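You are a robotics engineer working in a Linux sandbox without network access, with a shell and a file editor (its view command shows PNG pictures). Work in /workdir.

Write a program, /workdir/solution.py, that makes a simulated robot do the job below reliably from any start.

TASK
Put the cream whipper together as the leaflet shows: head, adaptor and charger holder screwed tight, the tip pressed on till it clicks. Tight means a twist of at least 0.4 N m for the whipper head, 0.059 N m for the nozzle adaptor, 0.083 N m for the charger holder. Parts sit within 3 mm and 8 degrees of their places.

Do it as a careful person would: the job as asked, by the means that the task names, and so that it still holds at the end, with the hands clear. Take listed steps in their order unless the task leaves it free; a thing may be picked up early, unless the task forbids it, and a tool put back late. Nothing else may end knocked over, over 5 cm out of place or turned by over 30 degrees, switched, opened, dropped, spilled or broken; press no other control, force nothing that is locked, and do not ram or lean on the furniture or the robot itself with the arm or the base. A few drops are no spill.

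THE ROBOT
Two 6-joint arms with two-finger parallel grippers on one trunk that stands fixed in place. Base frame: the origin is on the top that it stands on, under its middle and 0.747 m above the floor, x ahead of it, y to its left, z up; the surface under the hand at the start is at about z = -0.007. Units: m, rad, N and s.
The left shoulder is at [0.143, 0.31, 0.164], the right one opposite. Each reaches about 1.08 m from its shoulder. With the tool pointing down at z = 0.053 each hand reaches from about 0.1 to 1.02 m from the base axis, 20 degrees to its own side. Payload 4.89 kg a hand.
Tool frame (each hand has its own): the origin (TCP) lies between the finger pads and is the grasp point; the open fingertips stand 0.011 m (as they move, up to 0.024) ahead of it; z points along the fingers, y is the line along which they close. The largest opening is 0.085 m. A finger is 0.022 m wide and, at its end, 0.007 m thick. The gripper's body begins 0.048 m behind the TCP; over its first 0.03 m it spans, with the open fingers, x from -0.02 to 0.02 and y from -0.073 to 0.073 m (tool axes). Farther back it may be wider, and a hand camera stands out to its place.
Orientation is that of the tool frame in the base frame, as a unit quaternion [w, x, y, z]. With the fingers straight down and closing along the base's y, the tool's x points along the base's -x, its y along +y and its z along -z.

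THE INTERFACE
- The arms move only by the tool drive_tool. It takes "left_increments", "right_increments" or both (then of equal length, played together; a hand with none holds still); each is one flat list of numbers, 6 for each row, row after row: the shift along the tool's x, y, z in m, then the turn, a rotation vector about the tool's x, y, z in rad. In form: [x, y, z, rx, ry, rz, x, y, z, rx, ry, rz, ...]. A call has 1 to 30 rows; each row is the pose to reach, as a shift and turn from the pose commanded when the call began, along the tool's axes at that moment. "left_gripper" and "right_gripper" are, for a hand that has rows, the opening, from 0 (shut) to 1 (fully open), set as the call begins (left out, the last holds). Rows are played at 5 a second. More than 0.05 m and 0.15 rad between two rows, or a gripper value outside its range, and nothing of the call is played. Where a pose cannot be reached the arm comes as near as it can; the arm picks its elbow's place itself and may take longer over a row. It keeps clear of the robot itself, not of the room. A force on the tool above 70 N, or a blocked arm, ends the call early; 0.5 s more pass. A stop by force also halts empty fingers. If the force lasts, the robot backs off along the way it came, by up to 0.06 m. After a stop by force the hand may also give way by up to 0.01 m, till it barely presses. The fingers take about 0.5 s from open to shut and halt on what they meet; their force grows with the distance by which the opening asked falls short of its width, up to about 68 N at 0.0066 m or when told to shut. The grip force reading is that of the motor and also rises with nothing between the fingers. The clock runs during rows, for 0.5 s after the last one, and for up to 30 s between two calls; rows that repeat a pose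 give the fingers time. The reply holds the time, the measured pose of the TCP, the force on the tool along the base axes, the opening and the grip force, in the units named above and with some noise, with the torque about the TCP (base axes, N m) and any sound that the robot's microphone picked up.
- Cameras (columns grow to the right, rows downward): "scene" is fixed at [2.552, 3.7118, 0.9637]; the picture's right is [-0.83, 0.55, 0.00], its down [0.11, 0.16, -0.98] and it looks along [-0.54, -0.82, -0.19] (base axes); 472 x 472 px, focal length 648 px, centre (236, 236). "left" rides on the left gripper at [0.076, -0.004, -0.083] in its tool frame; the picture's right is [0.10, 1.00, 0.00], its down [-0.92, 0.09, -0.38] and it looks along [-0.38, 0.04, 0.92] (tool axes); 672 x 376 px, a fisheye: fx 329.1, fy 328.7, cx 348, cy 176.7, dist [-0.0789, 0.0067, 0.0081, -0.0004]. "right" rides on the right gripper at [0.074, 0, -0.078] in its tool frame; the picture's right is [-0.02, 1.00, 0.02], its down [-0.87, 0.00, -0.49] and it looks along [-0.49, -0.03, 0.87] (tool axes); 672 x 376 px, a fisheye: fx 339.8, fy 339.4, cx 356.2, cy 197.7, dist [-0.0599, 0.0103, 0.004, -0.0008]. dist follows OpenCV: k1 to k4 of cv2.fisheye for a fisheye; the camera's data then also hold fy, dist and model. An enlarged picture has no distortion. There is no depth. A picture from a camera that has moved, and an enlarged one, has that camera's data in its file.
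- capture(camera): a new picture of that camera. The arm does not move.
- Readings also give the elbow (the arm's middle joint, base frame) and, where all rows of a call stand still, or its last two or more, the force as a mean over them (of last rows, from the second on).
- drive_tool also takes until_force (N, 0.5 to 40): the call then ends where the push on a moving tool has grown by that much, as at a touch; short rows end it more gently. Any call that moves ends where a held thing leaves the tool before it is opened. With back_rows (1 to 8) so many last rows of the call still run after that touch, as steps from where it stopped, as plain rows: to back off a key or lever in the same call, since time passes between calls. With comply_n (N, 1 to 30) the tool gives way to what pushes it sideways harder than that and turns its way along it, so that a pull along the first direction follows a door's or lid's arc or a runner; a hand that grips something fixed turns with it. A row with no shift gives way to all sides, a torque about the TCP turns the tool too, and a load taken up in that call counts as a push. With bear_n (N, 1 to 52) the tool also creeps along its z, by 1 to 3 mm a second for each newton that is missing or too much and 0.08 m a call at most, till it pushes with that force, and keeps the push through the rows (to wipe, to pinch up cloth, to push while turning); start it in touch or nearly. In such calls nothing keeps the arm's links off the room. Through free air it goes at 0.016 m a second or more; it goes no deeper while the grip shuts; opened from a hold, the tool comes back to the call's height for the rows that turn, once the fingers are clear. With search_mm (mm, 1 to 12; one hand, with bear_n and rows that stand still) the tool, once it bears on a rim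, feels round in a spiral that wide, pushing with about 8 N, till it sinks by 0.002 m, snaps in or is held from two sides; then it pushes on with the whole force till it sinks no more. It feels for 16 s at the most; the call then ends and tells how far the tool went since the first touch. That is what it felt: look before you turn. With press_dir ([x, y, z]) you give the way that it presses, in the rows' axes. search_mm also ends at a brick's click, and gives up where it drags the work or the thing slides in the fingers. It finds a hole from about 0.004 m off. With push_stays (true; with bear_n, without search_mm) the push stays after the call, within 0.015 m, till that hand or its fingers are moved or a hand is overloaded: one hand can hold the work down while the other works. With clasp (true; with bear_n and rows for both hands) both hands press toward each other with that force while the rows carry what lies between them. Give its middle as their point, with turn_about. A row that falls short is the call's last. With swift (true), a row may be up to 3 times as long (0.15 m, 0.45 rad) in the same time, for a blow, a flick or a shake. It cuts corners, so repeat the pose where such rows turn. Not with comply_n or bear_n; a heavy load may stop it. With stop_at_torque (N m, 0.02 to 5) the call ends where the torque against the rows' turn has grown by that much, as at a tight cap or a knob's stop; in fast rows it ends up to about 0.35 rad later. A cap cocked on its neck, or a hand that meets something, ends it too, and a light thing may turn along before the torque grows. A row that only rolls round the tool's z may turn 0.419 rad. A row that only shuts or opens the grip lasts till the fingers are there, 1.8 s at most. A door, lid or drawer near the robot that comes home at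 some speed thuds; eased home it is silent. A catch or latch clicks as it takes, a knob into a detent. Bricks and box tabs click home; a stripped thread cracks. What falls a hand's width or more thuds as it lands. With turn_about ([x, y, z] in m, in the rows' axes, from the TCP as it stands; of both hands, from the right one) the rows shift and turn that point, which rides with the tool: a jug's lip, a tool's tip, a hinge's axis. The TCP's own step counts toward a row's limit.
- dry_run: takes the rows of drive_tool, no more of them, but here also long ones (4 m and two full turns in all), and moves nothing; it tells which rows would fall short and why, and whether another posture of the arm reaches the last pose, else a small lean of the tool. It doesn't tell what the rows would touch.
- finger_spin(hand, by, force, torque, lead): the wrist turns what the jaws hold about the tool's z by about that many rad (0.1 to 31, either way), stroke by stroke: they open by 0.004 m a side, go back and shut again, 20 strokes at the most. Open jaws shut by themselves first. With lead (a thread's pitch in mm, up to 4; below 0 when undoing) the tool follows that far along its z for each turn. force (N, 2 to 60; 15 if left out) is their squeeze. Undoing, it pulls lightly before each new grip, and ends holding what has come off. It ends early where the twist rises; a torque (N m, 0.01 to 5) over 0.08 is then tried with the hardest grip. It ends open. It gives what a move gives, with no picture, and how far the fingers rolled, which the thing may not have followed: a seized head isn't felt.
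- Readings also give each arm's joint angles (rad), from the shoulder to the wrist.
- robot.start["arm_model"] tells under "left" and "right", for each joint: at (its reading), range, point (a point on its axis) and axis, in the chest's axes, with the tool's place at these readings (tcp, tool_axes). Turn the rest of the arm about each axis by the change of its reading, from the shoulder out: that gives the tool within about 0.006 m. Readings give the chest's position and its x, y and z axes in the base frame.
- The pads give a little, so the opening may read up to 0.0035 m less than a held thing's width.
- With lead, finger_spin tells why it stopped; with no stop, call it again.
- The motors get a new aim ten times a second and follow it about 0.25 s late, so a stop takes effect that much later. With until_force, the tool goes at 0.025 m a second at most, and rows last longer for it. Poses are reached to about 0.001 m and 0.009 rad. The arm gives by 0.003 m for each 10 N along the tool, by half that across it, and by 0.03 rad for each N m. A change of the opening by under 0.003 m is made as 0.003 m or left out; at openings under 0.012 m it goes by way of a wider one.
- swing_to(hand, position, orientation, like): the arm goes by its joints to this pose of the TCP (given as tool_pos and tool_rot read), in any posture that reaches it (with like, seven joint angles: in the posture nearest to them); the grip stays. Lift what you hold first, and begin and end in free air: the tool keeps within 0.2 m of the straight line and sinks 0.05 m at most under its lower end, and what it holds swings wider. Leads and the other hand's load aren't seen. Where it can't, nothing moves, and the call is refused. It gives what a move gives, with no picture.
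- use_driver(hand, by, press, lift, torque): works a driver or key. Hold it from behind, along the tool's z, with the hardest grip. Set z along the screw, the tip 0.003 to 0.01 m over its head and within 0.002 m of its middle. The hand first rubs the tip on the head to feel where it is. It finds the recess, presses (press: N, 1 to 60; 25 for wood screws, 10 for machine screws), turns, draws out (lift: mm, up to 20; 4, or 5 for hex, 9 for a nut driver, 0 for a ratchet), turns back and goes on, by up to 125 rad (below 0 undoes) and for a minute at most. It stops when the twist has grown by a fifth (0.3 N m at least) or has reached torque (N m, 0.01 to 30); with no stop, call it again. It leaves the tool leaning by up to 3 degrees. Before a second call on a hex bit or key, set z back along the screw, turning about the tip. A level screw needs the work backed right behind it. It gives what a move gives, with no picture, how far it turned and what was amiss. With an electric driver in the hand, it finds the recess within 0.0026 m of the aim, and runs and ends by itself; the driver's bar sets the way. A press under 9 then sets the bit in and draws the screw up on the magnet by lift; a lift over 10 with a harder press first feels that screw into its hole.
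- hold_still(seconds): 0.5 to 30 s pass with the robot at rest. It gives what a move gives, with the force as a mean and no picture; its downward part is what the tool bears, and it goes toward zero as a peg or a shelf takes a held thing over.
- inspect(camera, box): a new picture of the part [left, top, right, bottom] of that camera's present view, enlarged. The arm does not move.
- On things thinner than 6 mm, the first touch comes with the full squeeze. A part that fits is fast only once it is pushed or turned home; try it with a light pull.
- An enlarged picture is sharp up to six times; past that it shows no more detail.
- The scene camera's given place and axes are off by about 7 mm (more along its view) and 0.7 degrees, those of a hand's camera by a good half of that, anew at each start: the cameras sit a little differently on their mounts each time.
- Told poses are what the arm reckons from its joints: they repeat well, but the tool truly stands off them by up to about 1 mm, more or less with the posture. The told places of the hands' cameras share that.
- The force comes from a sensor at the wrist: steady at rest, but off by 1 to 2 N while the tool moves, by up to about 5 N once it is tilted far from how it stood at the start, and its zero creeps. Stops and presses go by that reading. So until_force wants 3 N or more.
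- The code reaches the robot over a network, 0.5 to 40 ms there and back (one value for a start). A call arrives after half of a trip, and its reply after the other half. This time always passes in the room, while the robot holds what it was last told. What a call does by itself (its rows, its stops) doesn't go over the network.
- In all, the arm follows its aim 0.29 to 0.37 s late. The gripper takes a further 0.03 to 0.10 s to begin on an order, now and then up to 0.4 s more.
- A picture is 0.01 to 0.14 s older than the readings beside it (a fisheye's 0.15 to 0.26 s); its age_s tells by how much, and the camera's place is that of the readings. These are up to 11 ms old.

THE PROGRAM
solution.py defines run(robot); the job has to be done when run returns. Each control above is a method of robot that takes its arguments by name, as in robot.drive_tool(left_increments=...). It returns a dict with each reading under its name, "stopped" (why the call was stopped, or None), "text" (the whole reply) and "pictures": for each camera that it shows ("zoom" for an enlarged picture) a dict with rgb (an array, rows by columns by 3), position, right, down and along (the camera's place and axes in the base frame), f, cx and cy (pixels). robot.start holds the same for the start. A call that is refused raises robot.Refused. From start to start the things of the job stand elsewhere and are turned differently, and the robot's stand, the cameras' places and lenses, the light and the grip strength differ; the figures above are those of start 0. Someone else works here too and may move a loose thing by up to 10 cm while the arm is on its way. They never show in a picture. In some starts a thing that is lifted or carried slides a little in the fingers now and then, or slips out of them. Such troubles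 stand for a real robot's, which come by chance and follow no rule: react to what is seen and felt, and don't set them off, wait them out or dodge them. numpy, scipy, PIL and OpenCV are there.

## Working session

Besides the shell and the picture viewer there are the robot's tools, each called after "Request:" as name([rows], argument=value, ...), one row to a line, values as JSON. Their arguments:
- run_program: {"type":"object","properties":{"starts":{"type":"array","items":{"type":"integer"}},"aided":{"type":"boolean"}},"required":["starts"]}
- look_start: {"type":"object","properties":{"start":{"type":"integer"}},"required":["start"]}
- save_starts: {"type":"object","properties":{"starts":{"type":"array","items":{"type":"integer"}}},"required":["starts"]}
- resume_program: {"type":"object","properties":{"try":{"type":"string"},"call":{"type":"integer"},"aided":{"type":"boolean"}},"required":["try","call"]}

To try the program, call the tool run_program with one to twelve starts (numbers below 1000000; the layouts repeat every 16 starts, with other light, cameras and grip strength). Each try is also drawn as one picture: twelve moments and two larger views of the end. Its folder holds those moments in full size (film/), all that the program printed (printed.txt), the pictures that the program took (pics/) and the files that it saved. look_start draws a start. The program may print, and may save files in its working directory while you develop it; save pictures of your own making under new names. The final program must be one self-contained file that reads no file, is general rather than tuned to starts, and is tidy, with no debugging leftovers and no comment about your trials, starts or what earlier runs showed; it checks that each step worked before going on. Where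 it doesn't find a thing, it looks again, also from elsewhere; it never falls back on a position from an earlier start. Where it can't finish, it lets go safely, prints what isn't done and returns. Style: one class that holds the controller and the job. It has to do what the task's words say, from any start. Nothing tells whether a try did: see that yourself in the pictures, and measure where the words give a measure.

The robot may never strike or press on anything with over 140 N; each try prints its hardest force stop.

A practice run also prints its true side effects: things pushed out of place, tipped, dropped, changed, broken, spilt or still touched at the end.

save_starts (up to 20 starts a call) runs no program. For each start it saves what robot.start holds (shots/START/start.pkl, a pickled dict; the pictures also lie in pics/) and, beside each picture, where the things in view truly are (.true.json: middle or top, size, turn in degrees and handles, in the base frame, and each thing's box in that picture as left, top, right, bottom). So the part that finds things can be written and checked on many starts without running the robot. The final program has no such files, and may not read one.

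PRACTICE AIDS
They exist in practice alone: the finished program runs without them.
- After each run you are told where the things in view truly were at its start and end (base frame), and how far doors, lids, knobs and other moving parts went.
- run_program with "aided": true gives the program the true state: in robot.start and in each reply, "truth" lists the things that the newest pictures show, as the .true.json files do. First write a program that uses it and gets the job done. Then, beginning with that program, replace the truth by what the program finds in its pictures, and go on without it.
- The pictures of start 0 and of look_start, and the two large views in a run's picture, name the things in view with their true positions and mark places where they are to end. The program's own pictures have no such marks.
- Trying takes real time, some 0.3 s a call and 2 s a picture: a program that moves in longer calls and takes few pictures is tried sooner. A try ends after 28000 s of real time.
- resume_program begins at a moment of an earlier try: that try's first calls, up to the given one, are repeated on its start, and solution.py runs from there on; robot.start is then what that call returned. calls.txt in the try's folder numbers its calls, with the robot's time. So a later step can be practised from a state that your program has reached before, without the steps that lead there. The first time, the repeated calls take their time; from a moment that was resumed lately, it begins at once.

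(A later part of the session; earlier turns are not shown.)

```bash
cd /workdir; cat src/45_act.py
```

```text
    # ------------------------------------------------------------------ taking and putting down

    def grasp(self, hand, name, carried=False):
        """Shuts the jaws on a part and checks that it is between them."""
        self.set_jaws(hand, 0)
        tool, width, wanted = self.tool(hand), self.width(hand), 2 * self.radius(name)
        if not (0.008 if name == "gasket" else wanted - 5 * MM) < width < wanted + 3 * MM:
            self.set_jaws(hand, max(width, wanted) + JAW_PLAY)
            self.forget(name)
            raise RuntimeError(f"the {name} is not between the fingers")
        frame = np.linalg.inv(tool) @ (self.gripped(name, tool) if name == "gasket" else self.parts[name])
        if carried:
            frame = pose(frame[:3, 3] * [1, 0, 1], frame[:3, 2] * [1, 0, 1], frame[:3, 0])
        self.held[hand] = SimpleNamespace(name=name, frame=frame, width=width, pick=tool, carried=carried)

    def release(self, hand):
        """Opens the jaws and lifts them clear of the part."""
        name, frame = self.held[hand].name, self.tool(hand) @ self.held[hand].frame
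        self.set_jaws(hand, 2 * self.radius(name) + JAW_PLAY)
        self.held[hand] = None
        self.note(name, frame)
        self.withdraw(hand, UP * self.hover(name))

    def measure_grip(self, hand):
        """Sees how a carried part sits in the fingers; gives how far its foot is from where it was thought to be."""
        grip = self.held[hand]
        view = self.zoom_on(hand, grip.name, self.tool(hand) @ grip.frame)
        if abs(self.width(hand) - grip.width) > 4 * MM:
            raise RuntimeError(f"the {grip.name} has left the fingers")
        before, pivot = view.tool @ grip.frame, view.tool @ motion(UP * 0.015)
        spread = np.array([MM, 0.4 * MM, MM, 0.01, 0.05, 0.03 if grip.name == "head" else 0.01, 0])
        squash = self.width(hand) / 2 / self.radius("gasket") if grip.name == "gasket" else 1.0
        frame, quality, _ = self.fit_part([view], grip.name, before, pivot, spread, squash)
        slid = self.fit_part([view], grip.name, before, pivot, spread * [3, 1, 3, 1, 3, 1, 0], squash)
        if slid[1] > 1.15 * quality:
            frame, quality, _ = slid
        if quality < LEAST_FIT[grip.name]:
            raise RuntimeError(f"the {grip.name} can't be made out in the fingers")
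        grip.frame = np.linalg.inv(view.tool) @ frame
        return np.linalg.norm((frame - before)[:3, 3])

    def take(self, hand, name, pick):
        width, grip = 2 * self.radius(name), np.linalg.inv(self.parts[name]) @ pick
        self.park(OTHER[hand])
        self.set_jaws(hand, width + 2 * JAW_PLAY)
        self.go(hand, shifted(pick, UP * self.hover(name)))
        self.sight(hand, name)
        pick = self.parts[name] @ grip
        self.set_jaws(hand, width + JAW_PLAY)
        self.align(hand, shifted(pick, UP * (self.hover(name) - 0.012)), 0.7 * MM)
        self.lower(hand, (self.tool(hand) - pick)[2, 3], 0.025, until_force=6)
        if (self.tool(hand) - pick)[2, 3] > 3 * MM:
            self.forget(name)
            raise RuntimeError(f"the fingers met something above the {name}")
        self.grasp(hand, name, carried=True)
        self.lower(hand, -self.hover(name))
        self.measure_grip(hand)

    def put_down(self, hand, frame):
        """Puts the carried part down on the table in a given frame."""
        grip = self.held[hand]
        self.go(hand, shifted(frame, UP * 0.03) @ np.linalg.inv(grip.frame))
        self.measure_grip(hand)
        self.align(hand, shifted(frame, UP * 0.008) @ np.linalg.inv(grip.frame), 2 * MM)
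        self.touch(hand, 0.012, 0.008)
        self.release(hand)
        self.forget(grip.name)

    def relocate(self, name, spots=None):
        """Moves a part to one of the spots, or to where it is easier to take, and finds it there."""
        if spots is None:
            spots, room = self.free_spots(np.vstack([self.surroundings([name]), self.helping_arm()]))
            reach = [np.linalg.norm((spots - SHOULDER * MIRROR[hand])[:, :2], axis=1) for hand in HANDS]
            merit = np.minimum(room, 0.14) - 0.2 * np.maximum(np.abs(np.array(reach) - 0.58).max(0), 0.08)
            spots = spots[np.argsort(-merit - self.random.normal(size=len(spots)) * (0.005 + 0.03 * self.variety))[:8]]
        move = self.choose_move(name, spots, [hand for hand in HANDS if not self.held[hand]])
        if not move and self.steadied():
            self.let_go()
            move = self.choose_move(name, spots, HANDS)
        if not move:
            raise RuntimeError(f"no hand can take the {name}")
        hand, pick, place = move
        frame = place @ np.linalg.inv(pick) @ self.parts[name]
        self.take(hand, name, pick)
        self.put_down(hand, frame)
        self.locate(name)

    def locate(self, name):
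        if name not in self.parts and not self.search(name):
            self.let_go()
            raise RuntimeError(f"the {name} is nowhere to be seen")

    # ------------------------------------------------------------------ steadying the bottle

    def steadied(self):
        return self.helper is not None and self.held[self.helper] is not None and not self.held[self.helper].carried

    def helping_arm(self):
        """Balls that fill the helping arm while it steadies the bottle."""
        if self.hold is None:
            return np.zeros((0, 4))
        return self.arm_balls(self.helper, self.hold, 2 * self.radius("bottle"))

    def top_part(self):
        return "head" if "head" in self.fitted else "bottle"

    def arrange(self):
        """Sees to it that the bottle stands where one hand can steady it and the other can work on it."""
        def in_place():
            frame = self.parts["bottle"]
            return self.site is not None and frame[2, 2] > 0.99 and np.linalg.norm(frame[:3, 3] - self.site) < 0.008

        self.locate("bottle")
        for _ in range(4):
            if self.steadied() or in_place():
                return
            self.hold = self.site = None
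            found = self.choose_site()
            if len(self.fitted) > 1 and not found:
                break
            if not in_place():
                self.relocate("bottle", self.site[None] if found else None)
        raise RuntimeError("the bottle can't be steadied")

    def steady(self):
        if self.steadied():
            return
        hand = self.helper
        self.park(self.worker)
        self.set_jaws(hand, OPEN)
        hold = self.skeleton(hand, self.hold)[0][0]
        self.go(hand, self.straight_line(hand, self.hold, -hold[:3, 2] * STAND_OFF)[-1])
        hold = shifted(hold, (self.parts["bottle"][:3, 3] - self.site) * [1, 1, 0])
        self.sight(hand, self.top_part())
        self.align(hand, hold @ motion(-UP * (STAND_OFF - 0.005)), MM)
        try:
            self.align(hand, hold, MM)
            self.grasp(hand, "bottle")
        except RuntimeError:
            self.set_jaws(hand, OPEN)
            self.withdraw(hand, -hold[:3, 2] * STAND_OFF)
            raise

    def let_go(self):
        if self.steadied():
            self.park(self.worker)
            self.set_jaws(self.helper, OPEN)
            self.held[self.helper] = None
            self.withdraw(self.helper, -self.tool(self.helper)[:3, 2] * STAND_OFF)

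    # ------------------------------------------------------------------ fitting the parts

    def foot_above(self, hand, stage):
        grip = self.held[hand]
        return (self.tool(hand) @ grip.frame)[2, 3] - self.seat(grip.name, stage)[2]

    def set_on(self, name):
        """Carries the part in the working hand to its seat and lowers it as far as it goes."""
        hand, grip = self.worker, self.held[self.worker]
        for _ in range(4):
            score, place = self.choose_place(hand, name, grip.frame, self.joints(hand), self.helping_arm())
            if score == -np.inf:
                raise RuntimeError(f"the {name} can't be set on in this grip")
            self.go(hand, shifted(place, self.seat(name, 0) - self.seat(name, 1) + UP * 0.02), low=True)
            if self.measure_grip(hand) < 2 * MM:
                break
        frame = pose(self.seat(name, 0) + UP * 0.005, UP, (self.tool(hand) @ grip.frame)[:3, 0])
        self.align(hand, frame @ np.linalg.inv(grip.frame))
        self.touch(hand, self.foot_above(hand, 2) + 2 * MM)
        slack = (8 if name in ("adaptor", "holder") else 2) * MM
        if self.foot_above(hand, 1) > slack:
            self.press(hand, 10 if name in TWISTS else 20, search_mm=3)
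        if abs(self.width(hand) - grip.width) > 4 * MM or self.foot_above(hand, 0) > (MM if name == "gasket" else -MM):
            raise RuntimeError(f"the {name} did not go on")
        grip.carried = False
        self.note(name, self.tool(hand) @ grip.frame)

    def come_over(self, name, height, opening, closed, turning=False):
        """Brings the working hand, pointing down, over a part on the whipper.

        Gives how far it has to go down for the fingertips to be at a height on the part.
        """
        hand, frame = self.worker, self.parts[name]
        foot = np.r_[self.seat(name, 1)[:2], frame[2, 3]]
        frames = pose(foot + UP * (height + self.fingertip(closed)), -UP, heading(np.radians(np.arange(0, 360, 5))))
        q = self.solve(hand, frames)
        room = self.clearance(hand, q, self.obstacles(hand, [name, "bottle", "gasket"]), opening, closed)
        if name == "head":
            room[np.abs(frames[:, :3, 1] @ frame[:3, 1]) > 0.65] = -1
        ease = self.roll_left(hand, q) if turning else -np.abs(q - self.joints(hand))[:, 5]
        best = np.argmax(100 * np.minimum(room, 0.006) + 0.1 * np.nan_to_num(ease))
        if room[best] < -MM:
            raise RuntimeError(f"there is no room above the {name}")
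        drop = self.length("valve port" if name == "head" else name) - height + 0.008
        self.set_jaws(hand, opening)
        self.go(hand, shifted(frames[best], UP * (drop + 0.014)), low=True)
        self.align(hand, shifted(frames[best], UP * drop), 0.35 * MM if turning else 0.7 * MM)
        return (self.tool(hand) - frames[best])[2, 3]

    def reach_round(self, name):
        """Puts the open fingers round a part on the whipper from above, with the wrist wound back."""
        hand, width = self.worker, 2 * self.radius(name)
        if self.held[hand]:
            self.release(hand)
        self.parts[name][2, 3] = min(self.parts[name][2, 3], self.seat(name, 1)[2])
        height = (GRIPS[name][0] + 1) * MM * self.scale
        drop = self.come_over(name, height, width + JAW_PLAY, width, turning=True)
        if self.lower(hand, drop, 0.025, until_force=6)["stopped"]:
            self.forget(name)
            raise RuntimeError(f"the fingers met something above the {name}")

    def wind_down(self, name):
        """Screws a part down in long strokes until the twist rises."""
        hand = self.worker
        for _ in range(16):
            if not self.held[hand] or self.roll_left(hand, self.joints(hand)) < 0.5:
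                self.reach_round(name)
                self.grasp(hand, name)
            angle = min(self.roll_left(hand, self.joints(hand)), 2.99)
            if self.turn(hand, self.seat(name, 1), angle, 0.39 * MM * self.scale * angle, stop_at_torque=0.3)["stopped"]:
                break
        self.reach_round(name)

    def spin_down(self, name):
        """Spins a light part down between the fingers until the twist rises."""
        hand = self.worker
        self.reach_round(name)
        self.grasp(hand, name)
        force, torque = (25, 0.25) if name == "holder" else (15, 0.1)
        self.call("finger_spin", hand=hand, by=30, force=force, torque=torque, lead=2.0 * self.scale)
        self.note(name, self.tool(hand) @ self.held[hand].frame)
        self.held[hand] = None
        if self.roll_left(hand, self.joints(hand)) < 0.7:
            self.roll(hand, -1.2)

    def work_free(self, name):
        """Works a part past a stiff spot with short, firm twists, easing off after each, until it turns lightly."""
        hand, opening = self.worker, 2 * self.radius(name) + JAW_PLAY / 2
        self.reach_round(name)
        unloaded, stroke, light = self.twist(hand), 0.15, 0.0
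        for _ in range(STROKES):
            if self.roll_left(hand, self.joints(hand)) < 0.5:
                self.set_jaws(hand, opening)
                self.roll(hand, -2.8)
            if self.roll(hand, stroke, opening=0)["stopped"] or light > 1.2:
                break
            twist = self.twist(hand) - unloaded
            light = light + stroke if twist < 0.2 else 0.0
            if not light:
                self.drive(hand, [(0, 0, 0, 0, 0, 0.01), (0, 0, 0, 0, 0, 0.06 * (twist < 0.52) - stroke)], opening)
                stroke = np.clip(stroke + 0.05 * (0.8 - twist), 0.12, 0.3)
        self.set_jaws(hand, opening)

    def tighten(self, name):
        """Twists the part between the fingers a little at a time, well past tight; gives the twist that it took."""
        hand, twists = self.worker, [0.0]
        self.rest()
        unloaded = self.twist(hand)
        self.grasp(hand, name)
        for _ in range(25):
            self.drive(hand, [(0, 0, 0, 0, 0, 0.02)] * 3)
            twists.append(self.twist(hand) - unloaded)
            if min(twists[-2:]) > max(1.6 * TWISTS[name], TWISTS[name] + 0.07):
                break
        self.release(hand)
        return sorted(twists)[-2]

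    def feel_top(self, name, force=0):
        """Finds a part's height with the fingertips on its top, after pushing it with a force."""
        hand = self.worker
        opening = 0.03 * self.scale if name == "gasket" else 0.0
        self.come_over(name, self.length(name), opening, opening)
        to_foot = self.fingertip(opening) - TIP_GIVE * (1 + force / 50) + self.length(name)
        touched = self.touch(hand, self.tool(hand)[2, 3] - to_foot - self.seat(name, 2)[2] + 5 * MM)
        if touched and force:
            self.press(hand, force)
            if name == "tip" and not self.clicked:
                self.press(hand, 52, rows=20)
        foot = np.r_[self.seat(name, 2)[:2], self.tool(hand)[2, 3] - to_foot]
        self.withdraw(hand, UP * 0.04)
        self.note(name, pose(foot))
        if not touched:
            self.forget(name)
            raise RuntimeError(f"the {name} is not on its seat")

    def is_home(self, name):
        return abs(self.parts[name][2, 3] - self.seat(name, 2)[2]) < 2.5 * MM

    def screw(self, name):
        """Screws a part down as far as it goes and finds out how far that is."""
        (self.wind_down if name == "head" else self.spin_down)(name)
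        twist = self.tighten(name)
        (self.measure if name == "head" else self.feel_top)(name)
        if twist < 1.2 * TWISTS[name]:
            raise RuntimeError(f"the {name} is not tight")

    def fasten(self, name):
        """Screws or pushes a part home and checks that it got there."""
        hand = self.worker
        if name in TWISTS:
            self.screw(name)
            if name == "holder" and not self.is_home(name):
                self.work_free(name)
                self.screw(name)
        else:
            if self.held[hand]:
                self.release(hand)
            self.feel_top(name, 10 if name == "charger" else 50)
        if not self.is_home(name):
            raise RuntimeError(f"the {name} is not home")
        self.fitted[name] = np.linalg.inv(self.parts["bottle"]) @ self.parts[name]
```

```bash
cd /workdir; cat src/30_find.py
```

```text
    # ------------------------------------------------------------------ the survey of the table

    def look_round(self, hand, point):
        """Wide pictures to all sides, with the tool at a point."""
        views = []
        q = np.fmax.reduce(self.solve(hand, pose(point, -UP, heading(np.arange(3.0)))))
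        for q[5] in np.linspace(-2.5, 2.5, 5) * (1 if self.joints(hand)[5] < 0 else -1):
            if self.travel(hand, q):
                self.rest()
                views.append(self.look(hand))
        return views

    def cover(self, view, balls):
        """The part of a wide picture that balls take up."""
        mask = np.zeros(view.size[::-1], np.uint8)
        rays = balls[:, :3] - view.camera[:3, 3]
        ahead = rays @ view.camera[:3, 2] > 0.13
        discs = pose(balls[ahead, :3], rays[ahead])
        ring = heading(np.arange(10) * np.pi / 5)
        rims = discs[:, None, :3, 3] + np.einsum("nij,kj->nki", discs[:, :3, :3], ring) * balls[ahead, 3, None, None]
        for rim in np.round(self.project(view, rims)).astype(np.int32):
            cv2.fillConvexPoly(mask, rim, 1)
        return mask > 0

    def robot_cover(self, view):
        """The part of a wide picture that shows the robot, or nothing."""
        mask = self.cover(view, np.vstack([self.mast()] + [self.arm_balls(hand) for hand in HANDS])).astype(np.uint8)
        for low, high in self.hand_boxes(view.hand, view.opening)[:9]:
            points = placed(view.tool, grid(*np.linspace(low - MM, high + MM, 5).T))
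            cv2.fillConvexPoly(mask, cv2.convexHull(self.project(view, points).astype(np.int32)), 1)
        rows, columns = np.indices(mask.shape)
        return (mask > 0) | (np.hypot(columns - view.lens["cx"], rows - view.lens["cy"]) > 0.49 * PICTURE[0])

    @staticmethod
    def bare(view):
        """Where a view shows the table's own colour."""
        red, blue, light = np.moveaxis(cv2.GaussianBlur(view.tone, (0, 0), 0.8), -1, 0)
        return (red > -0.09) & (red < 0.05) & (np.abs(blue) < 0.07) & (light > -0.6) & (light < 0.35)

    def gather(self, views, images, points):
        """At points, the mean of the views' images, and how many of the views see each point."""
        total, count = np.zeros(points.shape[:-1]), np.zeros(points.shape[:-1])
        for view, image in zip(views, images):
            layers = np.dstack([image * view.clear, view.clear]).astype(np.float32)
            value, seen = np.moveaxis(self.sample(layers, self.project(view, points), outside=0), -1, 0)
            total, count = total + value, count + seen
        return total / np.maximum(count, 0.5), count

    def bare_map(self, views):
        return self.gather(views, [self.bare(view) for view in views], MAP + UP * self.table)[0]

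    def on_map(self, image, points):
        return self.sample(image.astype(np.float32), (points - MAP[0, 0])[..., 1::-1] / CELL, outside=0)

    def rule_out(self, views, balls):
        """Leaves out of the views what is already accounted for."""
        for view in views:
            view.clear &= ~self.cover(view, balls + [0, 0, 0, 0.004])

    def find_leaflet(self, views):
        """Finds the leaflet's stand by its straight foot, with bare table before it and at both ends."""
        bare = self.bare_map(views)
        cells = np.dstack(np.meshgrid(np.arange(0, 0.8, CELL), np.arange(-0.8, 0.8, CELL), [self.table], indexing="ij"))
        best = None
        for angle in np.radians(np.arange(-100, 100, 1.5)):
            frame = motion(turn=UP * angle)
            turned = self.on_map(bare, placed(frame, cells))
            strip, patch = ndimage.uniform_filter(turned, (5, 95)), ndimage.uniform_filter(turned, 5)
            ends = np.minimum(np.roll(patch, 62, 1), np.roll(patch, -62, 1))
            score = (np.roll(strip, 5, 0) - strip - np.roll(strip, -10, 0) + 0.5 * ends)[5:]
            row, column = np.unravel_index(np.argmax(score), score.shape)
            if best is None or score.max() > best[0]:
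                covered = column - 65 + np.nonzero(turned[row + 6, column - 65:column + 66] < 0.3)[0]
                best = score.max(), frame[:3, 0], placed(frame, cells[row + 2, covered])
        score, back, foot = best
        if score < 0.7:
            raise RuntimeError("the leaflet is not in sight")
        width = np.linalg.norm(foot[-1] - foot[0])
        sheet = foot[0] + grid(np.linspace(0, 1, 22), np.linspace(0, 1, 17)) @ [foot[-1] - foot[0],
                                                                                 width * (0.44 * back + 0.63 * UP)]
        self.leaflet = np.column_stack([sheet + 0.008 * back, np.full(len(sheet), 0.016)])
        return back

    def find_table(self, views):
        """Finds how far the table reaches."""
        labels = ndimage.label(ndimage.binary_opening(self.bare_map(views) > 0.6, iterations=3))[0]
        region = labels == 1 + np.argmax(np.bincount(labels.ravel())[1:])
        top = np.zeros(region.shape, np.uint8)
        cv2.fillConvexPoly(top, cv2.convexHull(np.argwhere(region)[:, ::-1].astype(np.int32)), 1)
        self.edge_distance = ndimage.distance_transform_edt(top) * CELL

    def find_wall(self, views, back):
        """Finds the wall behind the leaflet by the straight top of the table's dark raised rim."""
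        points = MAP + UP * (self.table + RIM_HEIGHT)
        (red, count), (light, _) = (self.gather(views, [view.tone[..., i] for view in views], points) for i in (0, 2))
        rim = ndimage.binary_erosion(count > 0.5, iterations=4) & (red < 0.07) & (light < 0) & (light > -1.2)
        shade, best = light + 4 * red, 0
        for normal in heading(np.arctan2(back[1], back[0]) + np.linspace(-0.45, 0.45, 91)):
            rise = np.clip(self.on_map(shade, MAP[rim] + 0.02 * normal) - shade[rim], 0, 1.2) ** 2
            votes = np.histogram(MAP[rim] @ normal, np.arange(0.2, 1, CELL), weights=rise)[0]
            votes = ndimage.gaussian_filter1d(votes, 1.5)
            if votes.max() > best:
                best, self.walls = votes.max(), [(normal, 0.2 + CELL * np.argmax(votes) - 0.008)]

    def find_clutter(self, views):
        """Fills with balls whatever else lies or stands on the table."""
        self.clutter = np.zeros((0, 4))
        images = [(view.tone[..., 0] > 0.07) | (view.tone[..., 2] < -0.7) for view in views]
        from_plates = ndimage.distance_transform_edt(self.floor(MAP) == self.table) * CELL
        in_reach = (np.linalg.norm(MAP, axis=2) < 0.78) & (MAP[..., 0] > -0.05)
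        for height in (0.015, 0.058):
            share, count = self.gather(views, images, MAP + UP * (self.table + height))
            inside = in_reach & (self.edge_distance > 1.8 * height) & (from_plates > 0.8 * height)
            solid = ndimage.binary_opening((share > 0.75) & (count > 1.5) & inside)
            labels = ndimage.label(solid)[0]
            solid &= np.bincount(labels.ravel())[labels] > 35
            levels = self.table + np.arange(height - 0.005, 0, -0.012)
            points = MAP[::2, ::2][solid[::2, ::2]][:, None] + UP * levels[:, None]
            balls = np.insert(points.reshape(-1, 3), 3, 0.007, axis=1)
            self.clutter = np.vstack([self.clutter, balls])
            self.rule_out(views, balls)

    def sightings(self, name, views):
        """Points at which the views may show a part, the likeliest first."""
        radius, length = self.radius(name), self.length(name)
        bare, count = self.gather(views, [self.bare(view) for view in views], MAP + UP * self.table)
        seen = (count > 0.5) & (self.floor(MAP) == self.table)
        apart = ndimage.uniform_filter(bare * seen, 30) / (ndimage.uniform_filter(1.0 * seen, 30) + 0.05)
        if name in ("bottle", "head"):
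            images, heights = [~self.bare(view) for view in views], [length, 0.04]
        else:
            images = [ndimage.grey_closing(self.likeness(name, view.tone), 7) for view in views]
            heights = [min(radius, length), 0.7 * length]
        scores = []
        for height, weight in zip(heights, (1, 0.7)):
            share, count = self.gather(views, images, MAP + UP * (self.table + height))
            share = share * count / (count + 0.5)
            blur = min(radius, 0.02) * 0.55 / CELL
            scores.append(weight * (ndimage.gaussian_filter(share, blur) - ndimage.gaussian_filter(share, 3 * blur + 4)))
        score = np.max(scores, 0) * np.minimum(apart, 0.6) * (self.edge_distance > 0)
        score[self.floor(MAP) > self.table] *= 0.3
        peaks = (score == ndimage.maximum_filter(score, 15)) & (score > max(0.02, 0.3 * score.max()))
        points = []
        for peak in np.argwhere(peaks)[np.argsort(-score[peaks])[:4]]:
            near = np.linalg.norm(MAP - MAP[tuple(peak)], axis=2) < max(length, 2 * radius) * 0.6
            weights = np.maximum(score[near] - 0.6 * score[tuple(peak)], 0)
            points.append(np.average(MAP[near], 0, weights) + UP * self.table)
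        return points

    # ------------------------------------------------------------------ close looks

    def viewpoints(self, hand, point, height, without):
        """Two postures from which a camera sees a point from opposite sides, and how good they are."""
        lean, bearing, roll = grid([0, 0.35, 0.7], np.arange(8) * np.pi / 4, np.arange(12) * np.pi / 6)[84:].T
        along = heading(bearing) * np.tan(lean)[:, None] - UP
        frames = pose(point - along * height, along, heading(roll))
        q = self.solve(hand, frames)
        other_arm = self.standing_by(OTHER[hand])
        room = self.clearance(hand, q, np.vstack([self.surroundings(), other_arm]), OPEN)
        frames, q, lean, room = (values[room > 0.008] for values in (frames, q, lean, room))
        if len(q) < 2:
            return -np.inf, None
        rays = unit((frames @ self.mount[hand])[:, :3, 3] - point)
        balls = np.vstack([self.surroundings(without), other_arm])
        nearest = np.clip(rays @ (balls[:, :3] - point).T, 0.03, height)[..., None] * rays[:, None]
        sight = (np.linalg.norm(point + nearest - balls[:, :3], axis=2) - balls[:, 3]).min(1)
        merit = 30 * np.minimum(room, 0.025) + 30 * np.minimum(sight, 0.02) - lean
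        merit += self.random.normal(size=len(q)) * self.variety
        pairs = (merit[:, None] + merit - 0.5 * frames[:, :3, 0] @ frames[:, :3, 0].T
                 + 2 * np.minimum(np.linalg.norm(rays[:, None] - rays, axis=2), 0.5)
                 - 0.03 * (np.abs(q - self.joints(hand)).sum(1)[:, None] + np.abs(q[:, None] - q).sum(2)))
        return pairs.max(), q[list(np.unravel_index(np.argmax(pairs), pairs.shape))]

    def look_at(self, point, radius, height, without=()):
        """Enlarged pictures of a ball round a point from two sides, by the hand that gets there best."""
        options = [(*self.viewpoints(hand, point, height, without), hand) for hand in HANDS if not self.held[hand]]
        _, postures, hand = max(options, key=lambda option: option[0])
        if postures is None:
            raise RuntimeError("no camera gets near enough")
        self.park(OTHER[hand])
        views = []
        for q in postures:
            self.go(hand, q, low=True)
            self.set_jaws(hand, OPEN)
            views.append(self.zoom(hand, point, radius))
        return views

    def attitudes(self, name):
        """The ways in which a part can come to rest, as frames with its middle over the origin."""
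        ups = {"bottle": [UP, (1, 0, 0)], "gasket": [UP, -UP, (1, 0, 0), (0.4, 0, 1), (0.4, 0, -1)],
               "head": [UP, -UP, (0, 0.4, -1), (0, -0.4, -1), *heading(np.radians(np.arange(-30, 211, 30)))]}
        frames = []
        for up in ups.get(name, [UP, -UP, (1, 0, 0)]):
            frame = np.linalg.inv(pose(UP * self.length(name) / 2, up, (0.1, 1, 0.2)))
            frame = shifted(frame, -UP * self.lowest_point(name, frame))
            turns = 1 if name != "head" and abs(frame[2, 2]) > 0.99 else 18 if name in ("head", "gasket") else 60
            frames += [motion(turn=UP * angle) @ frame for angle in np.arange(turns) * 2 * np.pi / turns]
        return frames

    def edge_maps(self, name, view):
        """For eight directions, a reduced picture of how near an edge is that might be the part's."""
        def reduced(image):
            return cv2.resize(image, None, fx=1 / 3, fy=1 / 3, interpolation=cv2.INTER_AREA)

        down, across = np.gradient(reduced(view.colour), axis=(0, 1))
        like = self.likeness(name, reduced(view.tone))
        weight = 1 if like is None else 0.2 + 0.8 * cv2.dilate(like, np.ones((5, 5)))
        maps = []
        for x, y, _ in heading(np.arange(8) * np.pi / 8):
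            slope, askew = (np.linalg.norm(a * across + b * down, axis=2) for a, b in ((x, y), (y, -x)))
            strength = np.maximum(slope - 1.2 * askew - 1, 0)
            maps.append(cv2.GaussianBlur(cv2.dilate(weight * strength / (strength + 5), np.ones((3, 3))), (0, 0), 1.2))
        return np.pad(maps, ((0, 0), (1, 1), (1, 1)))

    def rough_matches(self, name, views, point):
        """The resting frames near a point in which a part's outline best matches the views' edges."""
        steps = np.arange(-15, 16) * 1.5 * MM
        shifts = grid(steps, steps, [0, 0.007, 0.014])
        maps = [self.edge_maps(name, view) for view in views]
        matches = []
        for frame in shifted(np.array(self.attitudes(name)), point):
            score = np.zeros(len(shifts))
            for view, edges in zip(views, maps):
                points, tangents, _, _ = self.outline(self.solids(name), view, frame @ np.diag([MM * self.scale] * 3 + [1]))
                points, tangents = points[::2], tangents[::2]
                pixels = self.project(view, points)
                x, y = (self.project(view, points + 0.01 * tangents) - pixels).T
                direction = np.round(np.arctan2(-x, y) * 8 / np.pi).astype(int) % 8
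                slopes = np.array([self.project(view, points + MM * axis) - pixels for axis in np.eye(3)]) / MM
                cells = np.clip((pixels + np.tensordot(shifts, slopes, 1) + 3.5) / 3, 0, view.size // 3 + 1).astype(int)
                score += edges[direction, cells[..., 1], cells[..., 0]].sum(1) / (len(points) + 10)
            score *= np.where(shifts[:, 2] > 0, 0.85, 1)
            matches.append((score.max(), shifted(frame, shifts[np.argmax(score)])))
        return [frame for _, frame in sorted(matches, key=lambda match: -match[0])[:4]]

    def refine(self, name, views, frame, loose=False, sizing=0.0):
        """Fits a part that rests on the table or, if loose, may lean on something."""
        turn = 0.08 if name == "head" or abs(frame[2, 2]) < 0.999 else 0
        spread = [2 * MM, 2 * MM, 2 * MM * loose, 0.1 * loose, 0.1 * loose, turn, sizing]
        return self.fit_part(views, name, frame, pose(self.middle(name, frame)), spread)

    def recognise(self, name, views, point):
        """A part's frame near a point, the quality of its fit and its scale."""
        sizing = 0.03 if name == "gasket" and "bottle" not in self.parts else 0
        fits = [self.refine(name, views, frame, sizing=sizing) for frame in self.rough_matches(name, views, point)]
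        flat = max(fits, key=lambda fit: fit[1] * (1 if self.lowest_point(name, fit[0]) < self.table + 3 * MM else 0.85))
        leaning = self.refine(name, views, flat[0], loose=True, sizing=sizing)
        possible = self.lowest_point(name, leaning[0]) > self.table - 1.5 * MM
        return leaning if possible and 0.8 * leaning[1] > flat[1] else flat

    def examine(self, name, point):
        """Takes a close look at a place; tells whether the part rests there."""
        middle = point + UP * (0.07 if name == "bottle" else 0.015)
        try:
            views = self.look_at(middle, max(self.length(name) / 2, 1.2 * self.radius(name)) + 0.022, 0.15)
        except RuntimeError:
            return False
        frame, quality, scale = self.recognise(name, views, point)
        if quality > LEAST_FIT[name]:
            self.scale = scale
            self.note(name, frame)
        return name in self.parts

    def find(self, name, views):
        """Examines the places where the views may show a part; tells whether it is at one of them."""
        return any(self.examine(name, point) for point in self.sightings(name, views))

    def search(self, name):
        """Looks for a part where it was last, then from above that place, then from elsewhere."""
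        lookouts = grid([0.15, 0.45], [-0.35, 0.0, 0.35], [0.38])
        lookouts[:, :2] += self.random.normal(size=(6, 2)) * 0.15 * self.variety
        if name in self.last_seen:
            last = self.last_seen[name]
            if last[2] < self.table + 0.03 and self.examine(name, np.r_[last[:2], self.table]):
                return True
            if self.hold is not None and name in SEATS and np.linalg.norm((last - self.seat(name, 2))[:2]) < 0.02:
                if self.examine(name, self.seat(name, 2)):
                    return True
            lookouts = np.vstack([np.r_[last[:2], 0.32], lookouts[np.argsort(np.linalg.norm(lookouts - last, axis=1))]])
        for point in lookouts:
            free = [hand for hand in HANDS if not self.held[hand]]
            hand = min(free, key=lambda hand: abs(np.linalg.norm((point - SHOULDER * MIRROR[hand])[:2]) - 0.55))
            self.park(OTHER[hand])
            self.set_jaws(hand, OPEN)
            views = self.look_round(hand, point)
            self.rule_out(views, self.surroundings())
            if len(views) > 1 and self.find(name, views):
                return True
        return False

    def note(self, name, frame):
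        """Notes where a part is; what is fitted together moves as one."""
        self.parts[name] = frame
        if name in self.fitted:
            bottle = frame @ np.linalg.inv(self.fitted[name])
            self.parts.update({part: bottle @ local for part, local in self.fitted.items()})

    def forget(self, name):
        for part in self.fitted if name in self.fitted else [name]:
            frame = self.parts.pop(part)
            self.last_seen[part] = np.r_[self.middle(part, frame)[:2], self.lowest_point(part, frame)]

    def zoom_on(self, hand, name, frame):
        self.rest()
        return self.zoom(hand, self.middle(name, frame), max(0.6 * self.length(name), 1.5 * self.radius(name)) + 0.008)

    def sight(self, hand, name):
        """Measures a part afresh from where the hand is, and makes sure that it has stayed in place."""
        before = self.parts[name]
        frame, quality, _ = self.refine(name, [self.zoom_on(hand, name, before)], before)
        if quality < LEAST_FIT[name] or np.linalg.norm(self.middle(name, frame) - self.middle(name, before)) > 5 * MM:
            self.forget(name)
            raise RuntimeError(f"the {name} is no longer where it was")
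        self.note(name, frame)

    def measure(self, name):
        """Sees from two sides exactly where the top of the bottle, or the head on it, is."""
        frame = self.parts[name]
        top = placed(frame, UP * self.length(name))
        stacked = [part for part in self.parts if part in self.fitted or self.on_seat(part)]
        summit = max(self.parts[part][2, 3] + self.length(part) for part in stacked)
        views = self.look_at(top + UP * 0.01, 0.048, max(summit - top[2] + 0.03, 0.055), stacked)
        spread = [2 * MM, 2 * MM, 1.5 * MM, 0, 0, 0.1 * (name == "head"), 0]
        starts = [frame @ motion(turn=UP * angle) for angle in (0, -0.35, 0.35)[:3 if name == "head" else 1]]
        frame, quality, _ = max((self.fit_part(views, name, start, pose(top), spread) for start in starts),
                                key=lambda fit: fit[1])
        if quality < 0.7 * LEAST_FIT[name]:
            raise RuntimeError(f"the {name} can't be made out")
        self.note(name, frame)
```

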